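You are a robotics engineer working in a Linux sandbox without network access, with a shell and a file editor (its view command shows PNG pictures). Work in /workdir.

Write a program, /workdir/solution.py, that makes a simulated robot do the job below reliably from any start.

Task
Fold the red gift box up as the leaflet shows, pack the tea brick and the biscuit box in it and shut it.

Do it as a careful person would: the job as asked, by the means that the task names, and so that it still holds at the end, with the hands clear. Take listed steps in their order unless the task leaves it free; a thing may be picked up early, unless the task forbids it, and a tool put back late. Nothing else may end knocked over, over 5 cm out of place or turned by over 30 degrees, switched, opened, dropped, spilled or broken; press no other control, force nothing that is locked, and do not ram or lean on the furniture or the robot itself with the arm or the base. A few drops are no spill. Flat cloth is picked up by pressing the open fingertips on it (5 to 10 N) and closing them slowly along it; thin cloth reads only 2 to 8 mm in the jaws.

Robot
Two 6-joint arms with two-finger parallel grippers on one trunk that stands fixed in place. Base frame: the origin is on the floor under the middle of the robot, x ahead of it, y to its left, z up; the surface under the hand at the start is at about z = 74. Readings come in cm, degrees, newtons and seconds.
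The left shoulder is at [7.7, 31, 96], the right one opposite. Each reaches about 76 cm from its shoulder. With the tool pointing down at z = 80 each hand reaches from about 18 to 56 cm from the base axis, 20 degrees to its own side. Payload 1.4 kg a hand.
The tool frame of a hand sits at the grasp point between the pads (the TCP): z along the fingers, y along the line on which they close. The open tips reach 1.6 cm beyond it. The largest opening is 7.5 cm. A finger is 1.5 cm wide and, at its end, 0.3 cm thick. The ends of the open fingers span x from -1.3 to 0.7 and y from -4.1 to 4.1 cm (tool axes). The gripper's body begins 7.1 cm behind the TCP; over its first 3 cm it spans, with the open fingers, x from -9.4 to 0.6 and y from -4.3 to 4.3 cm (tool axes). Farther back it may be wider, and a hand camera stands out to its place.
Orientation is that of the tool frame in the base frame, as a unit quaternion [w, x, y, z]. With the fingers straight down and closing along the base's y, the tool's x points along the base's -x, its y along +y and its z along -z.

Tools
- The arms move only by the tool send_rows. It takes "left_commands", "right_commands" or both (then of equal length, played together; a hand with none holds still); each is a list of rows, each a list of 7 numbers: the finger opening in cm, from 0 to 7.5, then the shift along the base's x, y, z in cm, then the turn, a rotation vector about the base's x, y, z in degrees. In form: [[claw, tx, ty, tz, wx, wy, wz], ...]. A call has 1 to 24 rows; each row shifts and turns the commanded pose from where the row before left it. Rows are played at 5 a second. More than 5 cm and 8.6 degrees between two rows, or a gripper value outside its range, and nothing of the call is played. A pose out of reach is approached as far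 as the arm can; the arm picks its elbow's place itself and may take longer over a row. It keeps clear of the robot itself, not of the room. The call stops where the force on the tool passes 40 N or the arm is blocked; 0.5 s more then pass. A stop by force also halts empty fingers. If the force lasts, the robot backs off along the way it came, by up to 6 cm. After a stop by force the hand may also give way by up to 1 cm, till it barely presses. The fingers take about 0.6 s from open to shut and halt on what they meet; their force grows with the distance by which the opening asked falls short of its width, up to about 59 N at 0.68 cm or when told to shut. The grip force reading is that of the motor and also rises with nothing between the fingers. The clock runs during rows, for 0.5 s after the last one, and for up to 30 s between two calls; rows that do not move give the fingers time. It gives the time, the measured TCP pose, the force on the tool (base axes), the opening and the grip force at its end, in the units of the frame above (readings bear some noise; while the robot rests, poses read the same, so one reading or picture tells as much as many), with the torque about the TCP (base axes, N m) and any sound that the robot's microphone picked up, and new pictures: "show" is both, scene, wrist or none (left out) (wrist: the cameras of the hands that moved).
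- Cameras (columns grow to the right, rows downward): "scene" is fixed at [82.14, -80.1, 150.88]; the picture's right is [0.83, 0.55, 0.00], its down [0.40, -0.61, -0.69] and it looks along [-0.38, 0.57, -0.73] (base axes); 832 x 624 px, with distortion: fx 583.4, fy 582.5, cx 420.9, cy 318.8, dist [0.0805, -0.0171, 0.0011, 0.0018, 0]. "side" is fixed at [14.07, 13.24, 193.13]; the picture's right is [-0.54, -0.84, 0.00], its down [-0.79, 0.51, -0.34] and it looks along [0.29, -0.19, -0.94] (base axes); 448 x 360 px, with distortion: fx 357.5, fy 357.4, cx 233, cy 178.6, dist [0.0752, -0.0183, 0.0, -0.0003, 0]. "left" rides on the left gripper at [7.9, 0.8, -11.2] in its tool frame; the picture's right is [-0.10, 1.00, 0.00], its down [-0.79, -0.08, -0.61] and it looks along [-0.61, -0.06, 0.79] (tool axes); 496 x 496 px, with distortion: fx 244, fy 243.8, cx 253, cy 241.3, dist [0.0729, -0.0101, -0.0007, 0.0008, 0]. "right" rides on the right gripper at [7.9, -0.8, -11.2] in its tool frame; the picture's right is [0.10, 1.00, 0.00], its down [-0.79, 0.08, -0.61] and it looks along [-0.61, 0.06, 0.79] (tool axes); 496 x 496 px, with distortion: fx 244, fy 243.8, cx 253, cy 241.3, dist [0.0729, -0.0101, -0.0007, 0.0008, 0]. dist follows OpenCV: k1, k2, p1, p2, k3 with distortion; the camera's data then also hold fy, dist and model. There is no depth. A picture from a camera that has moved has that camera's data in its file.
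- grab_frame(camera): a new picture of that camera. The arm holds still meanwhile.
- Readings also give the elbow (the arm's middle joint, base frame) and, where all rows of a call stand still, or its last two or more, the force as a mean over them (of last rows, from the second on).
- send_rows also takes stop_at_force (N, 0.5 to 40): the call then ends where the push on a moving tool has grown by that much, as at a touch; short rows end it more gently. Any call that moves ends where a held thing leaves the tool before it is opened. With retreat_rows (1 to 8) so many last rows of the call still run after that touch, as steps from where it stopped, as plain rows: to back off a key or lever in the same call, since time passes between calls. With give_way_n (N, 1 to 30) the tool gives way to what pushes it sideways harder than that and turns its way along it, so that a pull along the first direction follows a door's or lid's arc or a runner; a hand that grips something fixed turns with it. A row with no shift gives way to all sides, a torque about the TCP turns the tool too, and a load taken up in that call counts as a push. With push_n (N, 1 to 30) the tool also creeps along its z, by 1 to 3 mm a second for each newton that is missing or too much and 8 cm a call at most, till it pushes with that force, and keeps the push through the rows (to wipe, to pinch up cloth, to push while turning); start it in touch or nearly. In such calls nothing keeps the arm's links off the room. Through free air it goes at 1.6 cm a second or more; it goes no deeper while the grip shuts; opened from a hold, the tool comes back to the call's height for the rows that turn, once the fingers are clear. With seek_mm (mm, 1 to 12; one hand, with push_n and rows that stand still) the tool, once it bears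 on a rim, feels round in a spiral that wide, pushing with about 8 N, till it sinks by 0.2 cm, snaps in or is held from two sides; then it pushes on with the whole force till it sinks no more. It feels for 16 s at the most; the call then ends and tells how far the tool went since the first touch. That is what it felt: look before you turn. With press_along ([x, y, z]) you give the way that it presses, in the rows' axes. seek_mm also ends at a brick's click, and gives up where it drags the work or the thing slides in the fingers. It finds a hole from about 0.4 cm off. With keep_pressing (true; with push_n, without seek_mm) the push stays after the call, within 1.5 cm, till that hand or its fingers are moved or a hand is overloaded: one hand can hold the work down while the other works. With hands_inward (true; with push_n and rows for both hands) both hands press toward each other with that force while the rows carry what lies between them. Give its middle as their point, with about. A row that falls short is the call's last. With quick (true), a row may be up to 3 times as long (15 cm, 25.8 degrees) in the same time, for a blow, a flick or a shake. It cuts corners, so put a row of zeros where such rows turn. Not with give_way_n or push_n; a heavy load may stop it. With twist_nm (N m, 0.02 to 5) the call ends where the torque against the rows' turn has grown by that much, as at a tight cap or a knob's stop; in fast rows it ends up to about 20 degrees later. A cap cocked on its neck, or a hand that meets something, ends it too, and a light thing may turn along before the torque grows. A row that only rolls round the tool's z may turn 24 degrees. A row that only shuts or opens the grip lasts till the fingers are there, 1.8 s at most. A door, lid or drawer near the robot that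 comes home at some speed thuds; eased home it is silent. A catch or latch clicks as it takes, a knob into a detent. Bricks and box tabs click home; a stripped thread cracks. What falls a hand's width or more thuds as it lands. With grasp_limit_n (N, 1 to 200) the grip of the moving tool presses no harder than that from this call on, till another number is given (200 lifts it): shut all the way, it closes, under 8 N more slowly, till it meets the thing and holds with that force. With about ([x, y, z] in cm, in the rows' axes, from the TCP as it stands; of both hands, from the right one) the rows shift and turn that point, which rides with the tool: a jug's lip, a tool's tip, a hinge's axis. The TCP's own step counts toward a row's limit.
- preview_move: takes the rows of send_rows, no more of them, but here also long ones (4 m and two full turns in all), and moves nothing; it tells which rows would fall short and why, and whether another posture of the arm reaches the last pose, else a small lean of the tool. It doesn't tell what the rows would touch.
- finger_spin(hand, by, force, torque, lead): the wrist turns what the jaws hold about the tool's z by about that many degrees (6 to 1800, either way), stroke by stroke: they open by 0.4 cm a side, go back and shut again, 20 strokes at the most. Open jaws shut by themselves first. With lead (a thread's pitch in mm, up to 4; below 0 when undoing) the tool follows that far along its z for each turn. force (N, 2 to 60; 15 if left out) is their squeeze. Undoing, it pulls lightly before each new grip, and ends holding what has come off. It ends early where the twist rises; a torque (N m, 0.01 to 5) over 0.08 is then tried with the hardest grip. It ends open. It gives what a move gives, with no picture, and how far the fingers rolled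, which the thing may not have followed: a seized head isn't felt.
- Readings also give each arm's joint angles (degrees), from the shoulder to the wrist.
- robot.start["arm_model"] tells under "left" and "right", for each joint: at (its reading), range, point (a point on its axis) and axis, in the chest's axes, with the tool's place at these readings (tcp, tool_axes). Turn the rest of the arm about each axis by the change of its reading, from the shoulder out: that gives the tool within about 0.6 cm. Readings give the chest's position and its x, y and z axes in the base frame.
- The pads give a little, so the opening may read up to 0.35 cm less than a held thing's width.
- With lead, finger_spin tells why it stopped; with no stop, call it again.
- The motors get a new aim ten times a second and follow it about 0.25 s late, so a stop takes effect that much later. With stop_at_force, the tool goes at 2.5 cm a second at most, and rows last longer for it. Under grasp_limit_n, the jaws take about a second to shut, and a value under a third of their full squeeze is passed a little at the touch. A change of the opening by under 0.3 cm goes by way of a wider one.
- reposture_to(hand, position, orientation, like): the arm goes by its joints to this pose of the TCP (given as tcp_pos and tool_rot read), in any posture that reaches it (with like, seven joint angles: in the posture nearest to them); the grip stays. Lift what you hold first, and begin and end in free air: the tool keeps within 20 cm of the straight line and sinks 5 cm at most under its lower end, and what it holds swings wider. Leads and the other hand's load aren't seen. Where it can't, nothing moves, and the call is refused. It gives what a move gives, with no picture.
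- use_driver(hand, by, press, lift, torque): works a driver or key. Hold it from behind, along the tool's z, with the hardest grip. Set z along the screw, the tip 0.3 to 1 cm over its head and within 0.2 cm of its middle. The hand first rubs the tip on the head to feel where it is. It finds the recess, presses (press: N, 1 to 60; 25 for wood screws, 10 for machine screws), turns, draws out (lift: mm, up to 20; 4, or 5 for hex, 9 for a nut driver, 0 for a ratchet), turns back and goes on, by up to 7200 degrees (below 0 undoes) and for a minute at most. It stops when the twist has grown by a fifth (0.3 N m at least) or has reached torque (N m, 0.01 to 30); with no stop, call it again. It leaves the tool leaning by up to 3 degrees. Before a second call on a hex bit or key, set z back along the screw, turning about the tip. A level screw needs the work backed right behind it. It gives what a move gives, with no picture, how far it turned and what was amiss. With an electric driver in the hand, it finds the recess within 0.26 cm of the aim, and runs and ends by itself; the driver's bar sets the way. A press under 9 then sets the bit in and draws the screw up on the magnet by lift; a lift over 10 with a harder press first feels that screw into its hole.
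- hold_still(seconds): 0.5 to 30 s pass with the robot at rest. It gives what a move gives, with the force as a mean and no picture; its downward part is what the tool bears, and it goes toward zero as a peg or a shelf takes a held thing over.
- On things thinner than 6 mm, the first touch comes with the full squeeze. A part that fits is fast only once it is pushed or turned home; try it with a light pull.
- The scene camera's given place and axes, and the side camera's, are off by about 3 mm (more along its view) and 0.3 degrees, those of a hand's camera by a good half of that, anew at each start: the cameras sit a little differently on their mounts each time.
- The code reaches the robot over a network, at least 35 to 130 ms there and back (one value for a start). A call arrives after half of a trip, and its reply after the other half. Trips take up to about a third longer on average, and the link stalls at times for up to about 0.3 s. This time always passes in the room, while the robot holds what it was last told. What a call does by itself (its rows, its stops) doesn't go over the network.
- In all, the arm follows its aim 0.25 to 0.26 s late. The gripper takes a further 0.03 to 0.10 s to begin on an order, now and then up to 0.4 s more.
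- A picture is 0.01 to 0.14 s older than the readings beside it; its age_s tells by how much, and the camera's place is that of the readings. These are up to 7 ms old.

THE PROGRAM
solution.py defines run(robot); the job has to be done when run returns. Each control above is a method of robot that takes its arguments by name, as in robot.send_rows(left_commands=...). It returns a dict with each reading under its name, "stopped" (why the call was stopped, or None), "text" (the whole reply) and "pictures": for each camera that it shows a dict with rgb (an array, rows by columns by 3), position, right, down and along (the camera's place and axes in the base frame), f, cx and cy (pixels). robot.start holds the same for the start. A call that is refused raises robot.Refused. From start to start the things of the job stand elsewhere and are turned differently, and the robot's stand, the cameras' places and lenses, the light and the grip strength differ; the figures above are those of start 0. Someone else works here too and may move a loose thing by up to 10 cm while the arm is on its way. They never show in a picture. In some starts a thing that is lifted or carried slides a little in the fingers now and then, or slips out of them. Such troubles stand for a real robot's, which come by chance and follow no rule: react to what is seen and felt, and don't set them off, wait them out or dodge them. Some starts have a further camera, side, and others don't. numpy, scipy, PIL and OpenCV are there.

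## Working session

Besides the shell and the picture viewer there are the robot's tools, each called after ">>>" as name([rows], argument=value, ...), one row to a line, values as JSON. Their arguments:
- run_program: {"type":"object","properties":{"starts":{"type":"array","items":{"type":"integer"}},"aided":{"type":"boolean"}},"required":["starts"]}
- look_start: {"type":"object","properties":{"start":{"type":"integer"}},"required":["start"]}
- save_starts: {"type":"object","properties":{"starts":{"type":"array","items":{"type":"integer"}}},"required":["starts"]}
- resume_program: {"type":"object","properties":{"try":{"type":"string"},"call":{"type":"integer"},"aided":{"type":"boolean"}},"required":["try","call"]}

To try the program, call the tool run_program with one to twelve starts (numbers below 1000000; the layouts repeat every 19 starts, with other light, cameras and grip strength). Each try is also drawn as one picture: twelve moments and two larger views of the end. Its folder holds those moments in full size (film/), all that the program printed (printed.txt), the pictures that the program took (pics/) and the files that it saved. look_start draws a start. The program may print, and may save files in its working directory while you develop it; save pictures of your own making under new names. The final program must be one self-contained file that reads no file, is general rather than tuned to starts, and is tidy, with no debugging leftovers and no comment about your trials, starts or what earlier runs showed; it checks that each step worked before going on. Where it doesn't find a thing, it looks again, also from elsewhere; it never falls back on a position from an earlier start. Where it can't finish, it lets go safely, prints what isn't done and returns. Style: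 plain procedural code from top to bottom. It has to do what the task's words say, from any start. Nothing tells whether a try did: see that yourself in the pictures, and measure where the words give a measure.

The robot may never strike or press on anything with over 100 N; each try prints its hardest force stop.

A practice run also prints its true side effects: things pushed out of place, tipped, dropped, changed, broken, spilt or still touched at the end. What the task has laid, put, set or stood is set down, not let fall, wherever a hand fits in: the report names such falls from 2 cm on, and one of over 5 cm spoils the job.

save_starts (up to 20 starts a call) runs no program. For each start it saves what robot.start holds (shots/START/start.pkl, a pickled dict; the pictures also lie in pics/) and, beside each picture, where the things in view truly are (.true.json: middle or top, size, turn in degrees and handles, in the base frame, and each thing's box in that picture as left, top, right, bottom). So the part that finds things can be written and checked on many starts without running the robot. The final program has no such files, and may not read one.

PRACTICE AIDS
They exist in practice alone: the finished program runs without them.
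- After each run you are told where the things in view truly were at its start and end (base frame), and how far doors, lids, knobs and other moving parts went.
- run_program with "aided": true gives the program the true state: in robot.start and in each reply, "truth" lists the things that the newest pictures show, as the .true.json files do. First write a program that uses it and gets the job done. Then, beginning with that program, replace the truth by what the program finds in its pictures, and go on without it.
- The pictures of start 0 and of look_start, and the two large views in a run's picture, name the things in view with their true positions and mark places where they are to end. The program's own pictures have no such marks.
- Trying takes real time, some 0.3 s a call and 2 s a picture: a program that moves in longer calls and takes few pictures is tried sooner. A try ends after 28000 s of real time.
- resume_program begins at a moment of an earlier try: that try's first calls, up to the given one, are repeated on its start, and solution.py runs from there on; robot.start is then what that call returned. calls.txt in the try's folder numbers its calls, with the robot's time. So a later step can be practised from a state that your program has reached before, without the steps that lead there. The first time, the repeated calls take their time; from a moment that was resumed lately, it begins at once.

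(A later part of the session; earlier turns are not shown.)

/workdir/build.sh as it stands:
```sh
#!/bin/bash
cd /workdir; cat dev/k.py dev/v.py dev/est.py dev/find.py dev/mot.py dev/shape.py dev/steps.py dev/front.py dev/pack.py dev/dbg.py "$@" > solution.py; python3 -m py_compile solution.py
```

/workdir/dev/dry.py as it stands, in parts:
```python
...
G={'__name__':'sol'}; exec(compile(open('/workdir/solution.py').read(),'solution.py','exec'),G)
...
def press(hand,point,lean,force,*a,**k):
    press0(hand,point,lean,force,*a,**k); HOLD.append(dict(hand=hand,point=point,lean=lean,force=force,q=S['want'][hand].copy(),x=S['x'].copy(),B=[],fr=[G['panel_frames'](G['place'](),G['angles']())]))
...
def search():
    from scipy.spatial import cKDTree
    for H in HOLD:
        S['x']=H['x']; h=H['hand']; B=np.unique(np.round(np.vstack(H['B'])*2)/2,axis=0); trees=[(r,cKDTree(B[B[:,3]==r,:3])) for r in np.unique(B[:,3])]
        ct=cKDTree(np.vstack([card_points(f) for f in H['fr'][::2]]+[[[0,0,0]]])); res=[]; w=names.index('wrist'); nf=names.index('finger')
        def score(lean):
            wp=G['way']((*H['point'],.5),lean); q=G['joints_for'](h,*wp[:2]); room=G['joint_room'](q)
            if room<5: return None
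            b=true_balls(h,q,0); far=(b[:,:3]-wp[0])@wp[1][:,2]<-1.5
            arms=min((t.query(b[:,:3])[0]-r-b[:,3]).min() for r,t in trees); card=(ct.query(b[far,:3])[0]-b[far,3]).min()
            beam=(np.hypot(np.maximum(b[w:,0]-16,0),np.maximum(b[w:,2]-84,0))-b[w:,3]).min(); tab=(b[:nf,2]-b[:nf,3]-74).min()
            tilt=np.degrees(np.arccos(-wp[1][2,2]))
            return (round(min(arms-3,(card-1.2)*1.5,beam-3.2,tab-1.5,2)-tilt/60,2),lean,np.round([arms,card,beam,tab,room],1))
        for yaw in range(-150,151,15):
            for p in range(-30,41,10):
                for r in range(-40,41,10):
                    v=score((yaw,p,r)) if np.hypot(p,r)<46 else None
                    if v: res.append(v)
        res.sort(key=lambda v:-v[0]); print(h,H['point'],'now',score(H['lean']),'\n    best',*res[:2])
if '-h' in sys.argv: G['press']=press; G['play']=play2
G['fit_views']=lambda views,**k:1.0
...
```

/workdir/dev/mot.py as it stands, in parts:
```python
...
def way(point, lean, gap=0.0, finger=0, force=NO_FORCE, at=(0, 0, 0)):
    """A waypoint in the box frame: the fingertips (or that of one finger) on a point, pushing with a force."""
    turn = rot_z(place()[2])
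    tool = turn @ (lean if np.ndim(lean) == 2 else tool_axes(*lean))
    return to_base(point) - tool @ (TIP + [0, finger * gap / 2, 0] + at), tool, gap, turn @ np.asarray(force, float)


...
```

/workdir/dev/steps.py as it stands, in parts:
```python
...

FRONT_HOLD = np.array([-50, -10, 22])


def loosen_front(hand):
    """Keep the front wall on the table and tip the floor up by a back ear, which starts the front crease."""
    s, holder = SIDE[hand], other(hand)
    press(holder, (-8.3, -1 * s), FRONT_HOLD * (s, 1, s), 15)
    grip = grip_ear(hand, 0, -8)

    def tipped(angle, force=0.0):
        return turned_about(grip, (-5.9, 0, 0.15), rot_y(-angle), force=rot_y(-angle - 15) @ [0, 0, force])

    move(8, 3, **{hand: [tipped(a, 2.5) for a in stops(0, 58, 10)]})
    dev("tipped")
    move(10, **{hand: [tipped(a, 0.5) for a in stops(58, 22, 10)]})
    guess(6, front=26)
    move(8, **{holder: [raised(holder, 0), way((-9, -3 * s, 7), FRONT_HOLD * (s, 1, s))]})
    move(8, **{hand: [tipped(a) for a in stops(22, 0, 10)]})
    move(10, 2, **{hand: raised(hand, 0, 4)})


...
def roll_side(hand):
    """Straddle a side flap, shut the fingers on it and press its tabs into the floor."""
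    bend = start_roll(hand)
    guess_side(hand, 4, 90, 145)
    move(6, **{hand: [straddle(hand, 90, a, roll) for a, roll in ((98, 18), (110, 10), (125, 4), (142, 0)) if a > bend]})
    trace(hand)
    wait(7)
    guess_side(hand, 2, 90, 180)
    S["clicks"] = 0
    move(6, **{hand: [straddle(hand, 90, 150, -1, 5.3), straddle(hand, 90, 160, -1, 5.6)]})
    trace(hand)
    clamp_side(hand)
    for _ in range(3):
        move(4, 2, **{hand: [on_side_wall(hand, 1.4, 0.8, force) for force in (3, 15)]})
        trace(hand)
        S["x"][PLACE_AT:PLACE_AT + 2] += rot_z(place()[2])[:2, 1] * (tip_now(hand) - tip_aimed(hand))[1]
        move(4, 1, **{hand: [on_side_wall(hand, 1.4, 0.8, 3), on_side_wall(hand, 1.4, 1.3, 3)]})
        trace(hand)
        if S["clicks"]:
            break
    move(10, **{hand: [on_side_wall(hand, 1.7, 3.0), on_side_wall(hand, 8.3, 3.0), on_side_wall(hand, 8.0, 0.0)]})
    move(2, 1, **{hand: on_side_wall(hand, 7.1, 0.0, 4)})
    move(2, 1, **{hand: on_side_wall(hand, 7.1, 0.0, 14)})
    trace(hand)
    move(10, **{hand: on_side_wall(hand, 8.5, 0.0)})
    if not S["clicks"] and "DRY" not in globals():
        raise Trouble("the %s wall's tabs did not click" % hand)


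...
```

```bash
cd /workdir && cat dev/v.py dev/est.py dev/find.py
```

```text
# ---------------------------------------------------------------- the blank
# Box frame: origin under the middle of the floor, x toward the lid, y to the left.
CARD = 0.3


def mirrored(half):
    return half + [(x, -y) for x, y in reversed(half)]


def blank_panels():
    """name: (parent, point on the crease, its axis, outline when flat)"""
    notch = [(-12.38, -1.12), (-11.59, -0.79), (-11.26, 0.0), (-11.59, 0.79), (-12.38, 1.12)]
    panels = {
        "floor": (None, None, None, mirrored([(-5.9, 9.83), (5.9, 9.83)])),
        "front": ("floor", (-5.9, 0), (0, 1), mirrored([(-12.38, 9.5), (-5.9, 9.5)]) + notch),
        "back": ("floor", (5.9, 0), (0, -1), mirrored([(5.9, 9.5), (12.41, 9.5)])),
        "lid": ("back", (12.41, 0), (0, -1), mirrored([(12.41, 8.7), (23.85, 8.7)])),
        "tuck": ("lid", (23.85, 0), (0, -1),
                 mirrored([(23.85, 8.25), (27.8, 8.25), (28.8, 7.98), (29.53, 7.25), (29.8, 6.25)])),
    }
    ear = [(6.25, 9.5), (6.25, 14.55), (6.65, 14.97), (10.7, 14.97), (12.1, 12.15), (12.1, 9.5)]
    wing = [(12.55, 8.7), (13.0, 9.97), (13.8, 11.27), (15.5, 12.92), (17.75, 14.3), (21.3, 14.3), (23.3, 8.7)]
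    for hand, s in SIDE.items():
        for name, parent, y, outline in (
                ("front ear", "front", 9.5, [(-x, y) for x, y in ear]),
                ("back ear", "back", 9.5, ear),
                ("outer", "floor", 9.83, [(-6.04, 9.83), (-6.04, 16.35), (6.04, 16.35), (6.04, 9.83)]),
                ("top", hand + " outer", 16.32, [(-5.6, 16.32), (-5.6, 17.01), (5.6, 17.01), (5.6, 16.32)]),
                ("inner", hand + " top", 17.01, [(-5.6, 17.01), (-5.35, 23.35), (5.35, 23.35), (5.6, 17.01)]),
                ("wing", "lid", 8.7, wing)):
            panels[hand + " " + name] = (parent, (0, s * y), (s, 0), [(x, s * y) for x, y in outline])
    return panels


PANELS = blank_panels()
NAMES = list(PANELS)


def panel_frames(place, angles):
    """For each panel the turn and shift that take its flat points to the base frame."""
    frames = {"floor": (rot_z(place[2]), np.array([place[0], place[1], TABLE_Z + CARD / 2]))}
    for name, (parent, pivot, axis, _) in PANELS.items():
        if parent:
            a = angles.get(name, 0.0)
            turn = rot_x(a * axis[0]) if axis[0] else rot_y(a * axis[1])
            p = np.array([pivot[0], pivot[1], 0.0])
            r, t = frames[parent]
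            frames[name] = (r @ turn, t + r @ (p - turn @ p))
    return frames


def outline_samples(step=0.5):
    """Points along every panel's rim on both faces: panel, point, direction, outward direction."""
    rows = []
    for i, name in enumerate(NAMES):
        poly = np.array(PANELS[name][3], float)
        ahead = np.roll(poly, -1, 0)
        sense = np.sign(np.sum(poly[:, 0] * ahead[:, 1] - poly[:, 1] * ahead[:, 0]))
        for a, b in zip(poly, ahead):
            length = np.linalg.norm(b - a)
            d = (b - a) / length
            n = max(1, int(round(length / step)))
            for k in range(n):
                for z in (-CARD / 2, CARD / 2):
                    rows.append([i, *(a + d * length * (k + 0.5) / n), z, *d, 0, sense * d[1], -sense * d[0], 0])
    rows = np.array(rows)
    return rows[:, 0].astype(int), rows[:, 1:4], rows[:, 4:7], rows[:, 7:10]


RIM_PANEL, RIM_POINT, RIM_ALONG, RIM_OUT = outline_samples()


def carried(frames, panel, points, shift=True):
    r = np.array([frames[n][0] for n in NAMES])[panel]
    out = np.einsum("nij,nj->ni", r, points)
    return out + np.array([frames[n][1] for n in NAMES])[panel] if shift else out


# ---------------------------------------------------------------- pictures
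def make_view(pic):
    """A picture without lens distortion, with its colour measures and its camera."""
    k = np.array([[pic["f"], 0, pic["cx"]], [0, pic.get("fy", pic["f"]), pic["cy"]], [0, 0, 1.0]])
    rgb = cv2.undistort(np.ascontiguousarray(pic["rgb"]), k, np.array(pic.get("dist", np.zeros(5)), float))
    c = cv2.GaussianBlur(rgb.astype(np.float32), (0, 0), 0.7) + 2.0
    r, g, b = c[..., 0], c[..., 1], c[..., 2]
    red, warm, light = (r - g) / (r + g), (g - b) / (g + b), c.max(2)
    card = (red > 0.35) & (light > 45)
    seen = card.sum() > 300
    return {"k": k, "rgb": rgb, "red": red, "warm": warm, "light": light,
            "level": np.median(red[card]) - 0.16 if seen else 0.29,
            "warm level": np.median(warm[card]) + 0.035 if seen else 0.135, "dark level": 45.0,
            "pos": np.array(pic["position"], float),
            "axes": Rot.from_matrix(np.array([pic["right"], pic["down"], pic["along"]], float).T).as_matrix()}


def to_pixels(k, pos, axes, points):
    c = (points - pos) @ axes
    z = np.maximum(c[..., 2], 1e-3)
    return np.stack([k[0, 0] * c[..., 0] / z + k[0, 2], k[1, 1] * c[..., 1] / z + k[1, 2]], -1), c[..., 2]


def sample(image, uv):
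    uv = uv.astype(np.float32)
    if uv.ndim == 2:
        return sample(image, uv[:, None])[:, 0]
    return cv2.remap(image, uv[..., 0], uv[..., 1], cv2.INTER_LINEAR, borderMode=cv2.BORDER_CONSTANT)


def clip_near(points, pos, axes, near=1.5):
    depth = (points - pos) @ axes[:, 2] - near
    if depth.min() > 0:
        return points
    out = []
    for i in range(len(points)):
        if (depth[i - 1] > 0) != (depth[i] > 0):
            out.append(points[i - 1] + (points[i] - points[i - 1]) * depth[i - 1] / (depth[i - 1] - depth[i]))
        if depth[i] > 0:
            out.append(points[i])
    return np.array(out)


def box_mask(view, pos, axes, frames):
    mask = np.zeros(view["red"].shape, np.uint8)
    for name in NAMES:
        r, t = frames[name]
        flat = np.array(PANELS[name][3], float) @ r[:, :2].T + t
        for z in (-CARD / 2, 0.0, CARD / 2):
            poly = clip_near(flat + z * r[:, 2], pos, axes)
            if len(poly) > 2:
                uv = to_pixels(view["k"], pos, axes, poly)[0]
                cv2.fillPoly(mask, [np.round(uv * 8).astype(np.int32)], 255, cv2.LINE_8, 3)
    return mask


def silhouette(view, pos, axes, frames):
    """The rim points that lie on the box's outline in a view, their pixels and outward normals."""
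    world = carried(frames, RIM_PANEL, RIM_POINT)
    uv, depth = to_pixels(view["k"], pos, axes, world)
    d = to_pixels(view["k"], pos, axes, world + 0.1 * carried(frames, RIM_PANEL, RIM_ALONG, False))[0] - uv
    normal = np.stack([d[:, 1], -d[:, 0]], 1) / (np.linalg.norm(d, axis=1, keepdims=True) + 1e-9)
    inward = to_pixels(view["k"], pos, axes, world - 0.5 * carried(frames, RIM_PANEL, RIM_OUT, False))[0] - uv
    normal *= np.where(np.sum(normal * inward, 1) > 0, -1.0, 1.0)[:, None]
    twin = np.arange(len(uv)) ^ 1
    h, w = view["red"].shape
    keep = (depth > 3) & (np.sum((uv - uv[twin]) * normal, 1) > 0)
    keep &= (uv[:, 0] > 4) & (uv[:, 0] < w - 5) & (uv[:, 1] > 4) & (uv[:, 1] < h - 5)
    index = np.nonzero(keep)[0]
    if len(index):
        mask = box_mask(view, pos, axes, frames)
        free = (sample(mask, uv[index] + 2.2 * normal[index]) < 64) & (sample(mask, uv[index] + 5 * normal[index]) < 64)
        index = index[free]
    return index, uv[index], normal[index]


def find_edges(view, uv, normal, reach):
    """How far along each normal red card gives way to table; nan where it does not."""
    t = np.arange(-reach - 3, reach + 4, dtype=np.float32)
    line = uv[:, None] + normal[:, None] * t[None, :, None]
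    red, warm, light = (sample(view[key], line) for key in ("red", "warm", "light"))
    inside, outside = red[:, :-7], red[:, 7:]
    level = view["level"]
    ok = (red[:, 3:-4] >= level) & (red[:, 4:-3] < level) & (inside > level + 0.03) & (outside < level - 0.03)
    ok &= (warm[:, 7:] > view["warm level"]) & (light[:, 7:] > view["dark level"])
    a, b = red[:, 3:-4], red[:, 4:-3]
    where = t[3:-4] + (a - level) / np.maximum(a - b, 1e-6)
    cost = np.where(ok, np.abs(where), np.inf)
    best = np.argmin(cost, 1)
    rows = np.arange(len(uv))
    return np.where(np.isfinite(cost[rows, best]), where[rows, best], np.nan)

# ---------------------------------------------------------------- what is known, and how well
# One state vector holds the errors of both arms (joint offsets, mount of the arm, mount of its
# camera), those of the fixed cameras, the box's place and the angle of every crease.
ARM_AT = {"left": 0, "right": 18}
CAMERA_AT = {"scene": 36, "side": 42}
PLACE_AT = 48
ANGLE_AT = {name: 50 + i for i, name in enumerate(NAMES) if i}
STATE_SIZE = 50 + len(NAMES)
RAD = np.pi / 180
S = {}


def descends(name, root):
    return name == root or (PANELS[name][0] is not None and descends(PANELS[name][0], root))


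RIDES_ON = np.array([[descends(name, root) for root in NAMES[1:]] for name in NAMES], float)


def begin(robot):
    arm = [0.7, 0.7, 0.7, 2.8, 2.8, 2.8, 1.2, 0.9, 0.5, 0.3, 0.4, 0.3, 0.17, 0.12, 0.17, 0.2, 0.25, 0.15]
    fixed = [0.4, 0.4, 0.4, 0.3, 0.3, 0.3]
    S.clear()
    S.update(robot=robot, reply=robot.start, load=None, clicks=0, tries=0, spot={}, cut_short=set(), x=np.zeros(STATE_SIZE),
             cov=np.diag(np.array(arm * 2 + fixed * 2 + [2.0, 2.0, 3.0] + [0.05] * (len(NAMES) - 1)) ** 2),
             aim={h: read_pose(robot.start, h) for h in HANDS},
             want={h: read_joints(robot.start, h) for h in HANDS},
             drag={h: np.zeros(6) for h in HANDS},
             push={h: np.zeros(3) for h in HANDS},
             extra={h: np.zeros(3) for h in HANDS},
             gap={h: 7.5 for h in HANDS})


def place():
    return S["x"][PLACE_AT:PLACE_AT + 3]


def angles(x=None):
    x = S["x"] if x is None else x
    return {name: x[i] for name, i in ANGLE_AT.items()}


def expect(index, value, spread):
    """Forget what was known of one figure of the state and put a guess in its place."""
    S["x"][index] = value
    S["cov"][index, :] = S["cov"][:, index] = 0.0
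    S["cov"][index, index] = spread ** 2


def loosen_place(cm, degrees):
    for i, spread in enumerate((cm, cm, degrees)):
        S["cov"][PLACE_AT + i, PLACE_AT + i] += spread ** 2


def turned(rotvec):
    return Rot.from_rotvec(np.asarray(rotvec) * RAD).as_matrix()


def joint_slack(hand, q, x):
    """True joint angles less the read ones: offsets, and sag and play under the arm's weight."""
    points, axes, _, tool = arm_chain(hand, q)
    masses = ((1, (points[1] + points[2]) / 2, 1.3), (2, (points[2] + points[3]) / 2, 1.0),
              (3, (points[3] + points[4]) / 2, 0.45), (5, points[4] + tool @ [0.6, 0, 4.8], 1.1))
    load = np.zeros(6)
    for last, centre, kg in masses:
        arm = centre - points[:last + 1]
        load[:last + 1] += (arm[:, 0] * axes[:last + 1, 1] - arm[:, 1] * axes[:last + 1, 0]) * kg * 0.0981
    slack = np.array([0, 0.05, 0, 0.3, 0.3, 0.3]) * load + np.array([0, 0, 0, 0.13, 0.13, 0.13]) * np.tanh(load / 0.1)
    slack[0] = -0.15 * S["drag"][hand][0]
    return x[ARM_AT[hand]:ARM_AT[hand] + 6] + slack


def arm_mount(hand, x):
    i = ARM_AT[hand]
    r = turned(x[i + 9:i + 12] + [0, -0.7, 0])
    foot = np.array([6.0, 30.0 * SIDE[hand], 96.0])
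    return r, foot - r @ foot + x[i + 6:i + 9]


def true_chain(hand, q, x):
    points, axes, pos, tool = arm_chain(hand, q + joint_slack(hand, q, x))
    r, t = arm_mount(hand, x)
    return points @ r.T + t, axes @ r.T, r @ pos + t, r @ tool


def joints_for(hand, pos, tool):
    """The joint readings at which the tool truly has this pose."""
    r, t = arm_mount(hand, S["x"])
    q = inverse(hand, r.T @ (pos - t), r.T @ tool)
    return q - joint_slack(hand, q, S["x"])


def hand_pose(hand):
    """Where the tool truly is now."""
    return true_chain(hand, inverse(hand, *read_pose(S["reply"], hand)), S["x"])[2:]


def screws(points, axes):
    """Twists (per degree) of turns about axes through points, one to a column."""
    return np.vstack([np.cross(points, axes).T, np.asarray(axes).T]) * RAD


def shifts(axes):
    return np.vstack([np.asarray(axes).T, np.zeros((3, len(axes)))])


def view_pose(view, x, wobble):
    """A camera's true place and axes, and how they move with the state and with its own wobble."""
    name = view["name"]
    moves = np.zeros((6, STATE_SIZE))
    if name in HANDS:
        i = ARM_AT[name]
        points, axes, tcp, tool = true_chain(name, view["q"], x)
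        pos = tcp + tool @ (view["mount pos"] + x[i + 12:i + 15])
        frame = tool @ turned(x[i + 15:i + 18]) @ view["mount axes"]
        moves[:, i:i + 18] = np.hstack([screws(points, axes), shifts(np.eye(3)), screws([points[0]] * 3, np.eye(3)),
                                        shifts(tool.T), screws([pos] * 3, tool.T)])
    else:
        i = CAMERA_AT[name]
        pos, frame = view["pos"] + x[i:i + 3], turned(x[i + 3:i + 6]) @ view["axes"]
        moves[:, i:i + 6] = np.hstack([shifts(np.eye(3)), screws([pos] * 3, np.eye(3))])
    own = np.hstack([shifts(np.eye(3)), screws([pos] * 3, np.eye(3))])
    return pos + wobble[:3], turned(wobble[3:]) @ frame, moves, own


def views_of(reply):
    views = []
    for name, pic in reply["pictures"].items():
        view = make_view(pic)
        view.update(name=name, shown=0, found=0)
        view["wobble"] = np.array([0.06] * 3 + [0.13] * 3) if name in HANDS else np.full(6, 0.01)
        if name in HANDS:
            pos, tool = read_pose(reply, name)
            view.update({"q": inverse(name, pos, tool), "mount pos": tool.T @ (view["pos"] - pos),
                         "mount axes": tool.T @ view["axes"]})
        views.append(view)
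    return views


def edge_terms(view, x, wobble, cov, least, most):
    """Offsets between the box's outline and the picture's edges, and their derivatives."""
    pos, axes, moves, own = view_pose(view, x, wobble)
    frames = panel_frames(x[PLACE_AT:PLACE_AT + 3], angles(x))
    index, uv, normal = silhouette(view, pos, axes, frames)
    if len(index) < 4:
        return None
    panel = RIM_PANEL[index]
    world = carried(frames, panel, RIM_POINT[index])
    c = (world - pos) @ axes
    g = np.stack([normal[:, 0], normal[:, 1], -np.sum(normal * c[:, :2], 1) / c[:, 2]], 1)
    g = (g * view["k"][0, 0] / c[:, 2:]) @ axes.T
    wrench = np.hstack([g, np.cross(world, g)])
    jac = -wrench @ moves
    jac[:, PLACE_AT:PLACE_AT + 3] = wrench @ np.hstack([shifts(np.eye(3)[:2]), screws([frames["floor"][1]], [[0, 0, 1]])])
    pivots = [frames[n][0] @ [*PANELS[n][1], 0] + frames[n][1] for n in NAMES[1:]]
    creases = [frames[n][0] @ [*PANELS[n][2], 0] for n in NAMES[1:]]
    jac[:, PLACE_AT + 3:] = (wrench @ screws(pivots, creases)) * RIDES_ON[panel]
    doubt = np.sqrt(np.sum((jac @ cov) * jac, 1))
    reach = np.clip(3 * doubt + 2, least, most)
    offset = find_edges(view, uv, normal, int(np.ceil(reach.max())))
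    ok = np.abs(np.nan_to_num(offset, nan=1e3)) <= reach
    shown = np.all([np.abs(sample(evidence(view, "box"), uv + side * normal)) > 0.5 for side in (-4, 4)], 0)
    view["shown"], view["found"] = shown.sum(), np.sum(shown & ok & (np.abs(offset) < 1.5))
    return offset[ok], jac[ok], -wrench[ok] @ own, reach[ok]


def fit_views(views, steps=(60, 45, 30, 20, 12, 8, 5, 3, 3)):
    """Bring the state into line with the outline of the box in these views. Returns the share of it found."""
    n = STATE_SIZE
    size = n + 6 * len(views)
    prior = np.zeros((size, size))
    prior[:n, :n] = np.linalg.inv(S["cov"])
    prior[n:, n:] = np.diag(np.concatenate([v["wobble"] for v in views]) ** -2.0)
    start = np.r_[S["x"], np.zeros(size - n)]
    x = start.copy()
    for most in steps:
        info, pull = prior.copy(), prior @ (start - x)
        for k, view in enumerate(views):
            own = slice(n + 6 * k, n + 6 * k + 6)
            terms = edge_terms(view, x[:n], x[own], S["cov"], 3, most)
            if terms:
                offset, jac, jac_own, reach = terms
                full = np.zeros((len(offset), size))
                full[:, :n], full[:, own] = jac, jac_own
                scale = np.maximum(reach / 4, 0.7)
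                weight = 0.15 / (scale ** 2 + offset ** 2)
                info += full.T @ (full * weight[:, None])
                pull += full.T @ (weight * offset)
        x += np.linalg.solve(info, pull)
    S["x"], S["cov"] = x[:n], np.linalg.inv(info)[:n, :n]
    return sum(view["found"] for view in views) / max(sum(view["shown"] for view in views), 1)

# ---------------------------------------------------------------- finding things on the table
ITEMS = {"tea brick": np.array([9.0, 5.2, 2.0]), "biscuit box": np.array([10.5, 4.8, 1.9])}
CELL = 0.5
MAP_X, MAP_Y = np.meshgrid(np.arange(10, 90, CELL), np.arange(-62, 62, CELL), indexing="ij")
CORNERS = np.array([[x, y, z] for x in (-0.5, 0.5) for y in (-0.5, 0.5) for z in (-0.5, 0.5)])


def camera_of(view):
    return view["k"], *view_pose(view, S["x"], np.zeros(6))[:2]


def from_above(view, image, height):
    """An image laid out on the map of the table; zero where the camera does not look."""
    uv, depth = to_pixels(*camera_of(view), np.stack([MAP_X, MAP_Y, np.full_like(MAP_X, TABLE_Z + height)], -1))
    return sample(image, np.clip(uv, -50, 5000)) * (depth > 3)


def evidence(view, name):
    """For each pixel: 1 where it has the thing's colour, -1 where it has not, 0 where the robot may hide it."""
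    if name in view:
        return view[name]
    if "wood" not in view:
        table = (MAP_X > 27) & (MAP_X < 75) & (np.abs(MAP_Y) < 52)
        colours = np.stack([from_above(view, view[key], 0)[table] for key in ("red", "warm", "light")], 1)
        wood = (colours[:, 0] < view["level"] - 0.04) & (colours[:, 1] > view["warm level"]) & (colours[:, 2] > 50)
        view["wood"] = np.median(colours[wood], 0) if wood.sum() > 30 else np.array([0.13, 0.2, 100])
    red, warm = view["red"] - view["wood"][0], view["warm"] - view["wood"][1]
    pale, green = -(red + warm) / 0.12, 0.6 * warm - red
    if name == "tea brick":
        value = (pale - 0.5) / 0.25 - 9 * (np.abs(red - warm) > 0.07)
    elif name == "biscuit box":
        value = (green - 0.105) / 0.04
    else:
        value = (view["red"] - view["level"]) / 0.05
    hidden = ((pale > (0.9 if name == "box" else 1.6)) | (view["light"] < 14)) & (green < 0.105) & (view["red"] < view["level"])
    view[name] = (np.clip(value, -1, 1) * ~hidden).astype(np.float32)
    return view[name]


def best_match(views, name, height, outlines, yaws):
    """The place where flat outlines agree best with the views, and the share of them that is seen there."""
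    maps = np.array([from_above(view, evidence(view, name), height) for view in views])
    weights = np.array([0.6 if view["name"] in HANDS else 1.0 for view in views])[:, None, None]
    merged = np.sum(maps * weights, 0) / np.maximum(np.sum(np.abs(maps) * weights, 0), 0.6)
    half = int(max(np.abs(outline).max() for outline in outlines) * 1.2 / CELL) + 6
    best = (-np.inf, None)
    for yaw in yaws:
        inside = np.zeros((2 * half + 1, 2 * half + 1), np.uint8)
        for outline in outlines:
            cells = np.asarray(outline) @ rot_z(yaw)[:2, :2].T / CELL + half
            cv2.fillPoly(inside, [np.round(cells[:, ::-1] * 8).astype(np.int32)], 1, cv2.LINE_8, 3)
        ring = cv2.dilate(inside, np.ones((11, 11), np.uint8)) - cv2.dilate(inside, np.ones((3, 3), np.uint8))
        kernel = (inside / inside.sum() - ring / ring.sum()) / 2
        score = cv2.filter2D(merged.astype(np.float32), -1, kernel.astype(np.float32), borderType=cv2.BORDER_CONSTANT)
        at = np.unravel_index(np.argmax(score), score.shape)
        if score[at] > best[0]:
            best = (score[at], np.array([MAP_X[at], MAP_Y[at], yaw]))
    return best


def find_blank(views):
    return best_match(views, "box", CARD, [PANELS[name][3] for name in NAMES], np.arange(-88, 89, 4))


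def find_item(views, name):
    size = ITEMS[name]
    return best_match(views, name, 0.7 * size[2], [CORNERS[[0, 2, 6, 4], :2] * size[:2]], np.arange(-90, 90, 10))


def outline_score(camera, image, corners, band):
    """How well a brick with these corners fills its outline in a picture, and nothing outside it."""
    uv, depth = to_pixels(*camera, corners)
    hull = cv2.convexHull(uv.astype(np.float32))[:, 0]
    sides = np.roll(hull, -1, 0) - hull
    lengths = np.linalg.norm(sides, axis=1) + 1e-6
    outward = np.c_[sides[:, 1], -sides[:, 0]] / lengths[:, None]
    outward *= np.sign(np.sum(outward * (hull - hull.mean(0))))
    reach = np.array([-1, -0.6, -0.2, 0.2, 0.6, 1]) * max(band * camera[0][0, 0] / depth.mean(), 2.0)
    points = hull[:, None, None] + sides[:, None, None] * np.linspace(0.04, 0.96, 16)[:, None, None]
    points = points + outward[:, None, None] * reach[:, None]
    values = sample(image, np.clip(points, -50, 5000).reshape(-1, 6, 2)).reshape(len(hull), -1, 6)
    return float(lengths @ np.mean(values * -np.sign(reach), (1, 2)) / lengths.sum())


def fit_item(views, name, pose_of, units):
    """Adjust the figures of which pose_of makes an item's middle and axes. Returns them and their score."""
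    pictures = [(camera_of(view), evidence(view, name)) for view in views]

    def misfit(figures, band):
        middle, axes = pose_of(figures * units)
        corners = middle + (CORNERS * ITEMS[name]) @ axes.T
        return 0.002 * figures @ figures - np.mean([outline_score(*picture, corners, band) for picture in pictures])

    figures = np.zeros(len(units))
    for band in (1.8, 0.8, 0.35):
        simplex = figures + np.vstack([np.zeros(len(units)), np.eye(len(units))]) * band / 2
        result = minimize(misfit, figures, (band,), "Nelder-Mead", options={"initial_simplex": simplex, "xatol": 0.02, "fatol": 0.002})
        figures = result.x
    return figures * units, -result.fun


def refine_item(views, name, spot):
    def lying(change):
        return np.r_[spot[:2] + change[:2], TABLE_Z + ITEMS[name][2] / 2], rot_z(spot[2] + change[2])

    change, score = fit_item(views, name, lying, np.array([1.0, 1.0, 10.0]))
    return score, spot + change


def cover(views, changes):
    """The red that the box would cover with these figures of the state changed, less the rest that it would cover."""
    x = S["x"].copy()
    x[list(changes)] = list(changes.values())
    frames, total = panel_frames(x[PLACE_AT:PLACE_AT + 3], angles(x)), 0.0
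    for view in views:
        k, pos, axes = camera_of(view)
        pixel = np.linalg.norm(frames["floor"][1] - pos) / k[0, 0]
        total += cv2.mean(evidence(view, "box") * box_mask(view, pos, axes, frames))[0] / 255 * view["red"].size * pixel ** 2
    return total
```

```bash
cd /workdir && ./build.sh dev/e.py && python3 dev/dry.py 11
```

```text
dry calls 320 time 674
CARD 0.4 right grip right front ear 88 of 2 | press(other(hand), (-0.3, -5.2 * s), (0, 27, 9 * s), 15)
CARD 0.4 right grip right front ear 88 of 7 | move(14, **both(lambda h: [raised(h, 0), raised(h, max(0.0, 9.5 - tip_
CMDBEAM 1.4 right grip 1 | press(holder, (-8.3, -1 * s), FRONT_HOLD * (s, 1, s), 15)
CMDBEAM 1.4 right grip 0 | swing(**{hand: on_ear(6, 4)})
CMDBEAM 1.4 right grip 0 | move(10, **{hand: on_ear(0, 4)})
CMDBEAM 1.4 right grip 0 | move(10, 3, **{hand: on_ear(0, 0)})
CMDBEAM 1.4 right grip 0 | move(8, 3, **{hand: [tipped(a, 2.5) for a in stops(0, 58, 10)]})
CMDBEAM 1.4 right grip 0 | move(10, **{hand: [tipped(a, 0.5) for a in stops(58, 22, 10)]})
CMDBEAM 1.8 left grip 2 | move(4, 2, **{hand: [on_side_wall(hand, 1.4, 0.8, force) for force in 
BEAM 2.8 left grip 4 of 5 | move(8, **{hand: behind(start - 12, r=7.3)})
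```

```bash
cd /workdir && python3 - <<'E'
s=open('dev/dry.py').read()
s=s.replace("""beam=(np.hypot(np.maximum(b[w:,0]-16,0),np.maximum(b[w:,2]-84,0))-b[w:,3]).min(); tab""","""c=G['arm_balls'](h,q+G['lead_for'](h,q,np.array([0,0,-H['force']])),0); beam=min((np.hypot(np.maximum(u[w:,0]-16,0),np.maximum(u[w:,2]-84,0))-u[w:,3]).min() for u in (b,c)); tab""")
s=s.replace("'\\n    best',*res[:2])","'\\n    best',*res[:4])")
open('dev/dry.py','w').write(s)
E
time python3 dev/dry.py 11 -h | tail -22
```

```text
dry calls 320 time 674
CMDBEAM 1.4 right grip 0 | return play(tracks, show, **({"grasp_limit_n": squeeze} if squeeze els
CMDBEAM 1.4 right grip 0 | return play({hand: [(q, targets[hand][2], NO_FORCE) for q in track[1:]
BEAM 2.8 left grip 4 of 5 | return play(tracks, show, **({"grasp_limit_n": squeeze} if squeeze els
right (9, -3.0) now (np.float64(0.43), (-30.0, 3, 17.0), array([ 3.7,  5.2, 16. ,  6.5, 38.5])) 
    best (np.float64(1.63), (-45, -10, 20), array([ 5.7,  2.8, 18.2,  5. , 34.9])) (np.float64(1.63), (-30, -10, 20), array([ 5.2,  3.7, 18.8,  5. , 31.3])) (np.float64(1.5), (-45, 0, 30), array([ 5.8,  3.3, 13.7,  4.5, 34.8])) (np.float64(1.5), (-30, 0, 30), array([ 6.1,  3.4, 14.3,  4.5, 50.2]))
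left (9, 3.0) now (np.float64(-0.67), (30.0, 3, -17.0), array([ 3.7,  0.9, 16.3,  6.5, 62.7])) 
    best (np.float64(0.75), (-120, 10, 40), array([ 4.6,  2.2, 11.9,  3.6, 27.8])) (np.float64(0.31), (-120, 0, 40), array([ 4. ,  2.9, 10.7,  2.9, 24.9])) (np.float64(0.07), (-135, -10, 30), array([ 3.6,  2.8, 11.1,  3.6,  6.8])) (np.float64(-0.0), (30, 20, -20), array([ 3.5,  1.5, 11.1,  6.3, 60.7]))
right (-8.3, -1.0) now (np.float64(-1.92), array([-50., -10.,  22.]), array([ 5.3,  7.7,  1.7,  4.7, 12.7])) 
    best (np.float64(1.63), (-45, -20, 10), array([ 5.8,  5. ,  6.2,  4.2, 22.8])) (np.float64(1.59), (-60, -20, 10), array([5. , 6.5, 6.3, 4.2, 5.6])) (np.float64(1.36), (-15, -20, 20), array([ 5.5,  4.1,  5.8,  3.3, 52.9])) (np.float64(1.33), (-30, -20, 10), array([ 4.7,  4.9,  6.4,  4.2, 39.4]))
right (2.6, -4.5) now (np.float64(-0.6), (20.0, 14, 25.0), array([ 2.9,  1.1, 10.7,  5.9, 63.1])) 
    best (np.float64(-0.84), (90, 40, 0), array([ 3.1,  1.1, 13.6,  3.6, 57.4])) (np.float64(-0.89), (0, 10, 20), array([ 2.5,  0.9,  8.5,  6.5, 63.3])) (np.float64(-0.9), (150, 30, -20), array([ 3.1,  1. , 13.6,  5.5, 15.2])) (np.float64(-0.92), (15, 20, 20), array([ 2.5,  0.9,  7.6,  6.3, 68.9]))
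right (0, -13.0) now (np.float64(1.45), (10.0, 5, 15.0), array([ 6.5,  2.3,  9.8,  6.9, 57.6])) 
    best (np.float64(1.83), (-30, 0, 10), array([ 6.5,  3.4,  9.8,  7.1, 53.8])) (np.float64(1.83), (-15, 0, 10), array([ 6.7,  3.9,  9.8,  7.1, 53.9])) (np.float64(1.83), (0, 0, 10), array([ 6.1,  2.6, 10.4,  7.1, 49.1])) (np.float64(1.76), (-30, -10, 10), array([ 7. ,  2.5, 12.4,  5.9, 50.8]))
left (0, 13.0) now (np.float64(1.45), (-10.0, 5, -15.0), array([ 6.5,  2.3, 10.4,  6.9, 58.8])) 
    best (np.float64(1.76), (15, -10, -10), array([ 7.8,  2.8, 13.5,  5.9, 44.8])) (np.float64(1.76), (30, -10, -10), array([ 7. ,  2.5, 13.3,  5.9, 50.6])) (np.float64(1.68), (30, -10, 0), array([ 4.8,  2.4, 14.9,  6.6, 42.1])) (np.float64(1.67), (0, 0, -20), array([ 8.3,  3.1, 11. ,  5.9, 55.3]))
right (-0.3, -5.2) now (np.float64(-1.43), (0, 27, 9.0), array([ 3.5,  0.6,  3.1,  6.8, 73. ])) 
    best (np.float64(-0.9), (90, 20, -10), array([ 2.5,  0.9, 11.1,  7.2, 68.8])) (np.float64(-1.06), (15, 30, 0), array([ 2.4,  1. ,  3.2,  6.2, 70.8])) (np.float64(-1.49), (30, 30, 0), array([ 2.9,  0.5,  4.5,  6.2, 74.6])) (np.float64(-1.62), (105, 20, -10), array([ 2.6,  0.4, 11. ,  7.2, 65.1]))
left (-0.5, 4.0) now (np.float64(0.3), (0, 12, -12.0), array([ 6.1,  1.6,  5.2,  7.2, 53.8])) 
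    best (np.float64(0.68), (-120, 30, -10), array([ 4.5,  2. , 16.8,  6. ,  9. ])) (np.float64(0.38), (15, 10, 0), array([ 5.1,  1.6,  6.7,  8.1, 61.7])) (np.float64(0.37), (0, 10, -10), array([ 5.9,  1.6,  5.9,  7.4, 57. ])) (np.float64(0.34), (-105, 30, -20), array([ 4.7,  1.8, 18.9,  5.5, 18.9]))
real	0m39.985s
user	0m37.317s
sys	0m2.848s
```

```bash
cd /workdir && python3 - <<'E'
s=open('dev/steps.py').read()
s=s.replace("FRONT_HOLD = np.array([-50, -10, 22])\n\n\n","")
s=s.replace("""    press(holder, (-8.3, -1 * s), FRONT_HOLD * (s, 1, s), 15)""","""    lean = (-40 * s, -18, 14 * s)
    press(holder, (-8.3, -1 * s), lean, 15)""")
s=s.replace("way((-9, -3 * s, 7), FRONT_HOLD * (s, 1, s))","way((-9, -3 * s, 7), lean)")
s=s.replace("for force in (3, 15)]","for force in (3, 13)]")
open('dev/steps.py','w').write(s)
E
./build.sh dev/e.py && (python3 dev/dry.py 11 & CAL=1 SEED=1 python3 dev/dry.py 3 > /tmp/o2; wait; cat /tmp/o2)
```

```text
dry calls 320 time 673
CARD 0.4 right grip right front ear 88 of 2 | press(other(hand), (-0.3, -5.2 * s), (0, 27, 9 * s), 15)
CARD 0.4 right grip right front ear 88 of 7 | move(14, **both(lambda h: [raised(h, 0), raised(h, max(0.0, 9.5 - tip_
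BEAM 2.8 left grip 4 of 5 | move(8, **{hand: behind(start - 12, r=7.3)})
dry calls 322 time 681
CARD 0.4 right grip right front ear 88 of 2 | press(other(hand), (-0.3, -5.2 * s), (0, 27, 9 * s), 15)
CARD 0.4 right grip right front ear 88 of 7 | move(14, **both(lambda h: [raised(h, 0), raised(h, max(0.0, 9.5 - tip_
CMDBEAM 1.3 right grip 0 | move(4, 2, **{hand: [on_side_wall(hand, 1.4, 0.8, force) for force in 
CMDBEAM 1.3 right grip 0 | move(2, 1, **{hand: on_side_wall(hand, 7.1, 0.0, 14)})
CMDBEAM 1.3 right grip 2 | move(10, **{hand: on_side_wall(hand, 3.0, 0.0, 14)})
CMDBEAM 1.3 right grip 0 | move(10, 1, **{hand: [raised(hand, 0), raised(hand, 0, gap)]})
CMDBEAM 1.3 right grip 0 | move(10, **{hand: way((-1, 9.5 * SIDE[hand], 10), (0, 40, 0), 4.0)})
CMDBEAM 1.3 right grip 0 | release('left'); swing(1,'both',left=aside('left')); loosen_place(.4,1
CMDBEAM 1.3 right grip 0 | swing(**{hand: way((-1.4, 26 * s, 5), (0, 30, -35 * s))})
CMDBEAM 1.3 right grip 0 | move(8, **{hand: [way((-1.4, y * s, 0.8), (0, 30, -35 * s)) for y in (
EASED grip_ear 1014 left 3.1 (11, 83, 13, 97, 86, 8)
EASED grip_ear 1015 left 3.1 (11, 83, 13, 97, 86, 8)
```

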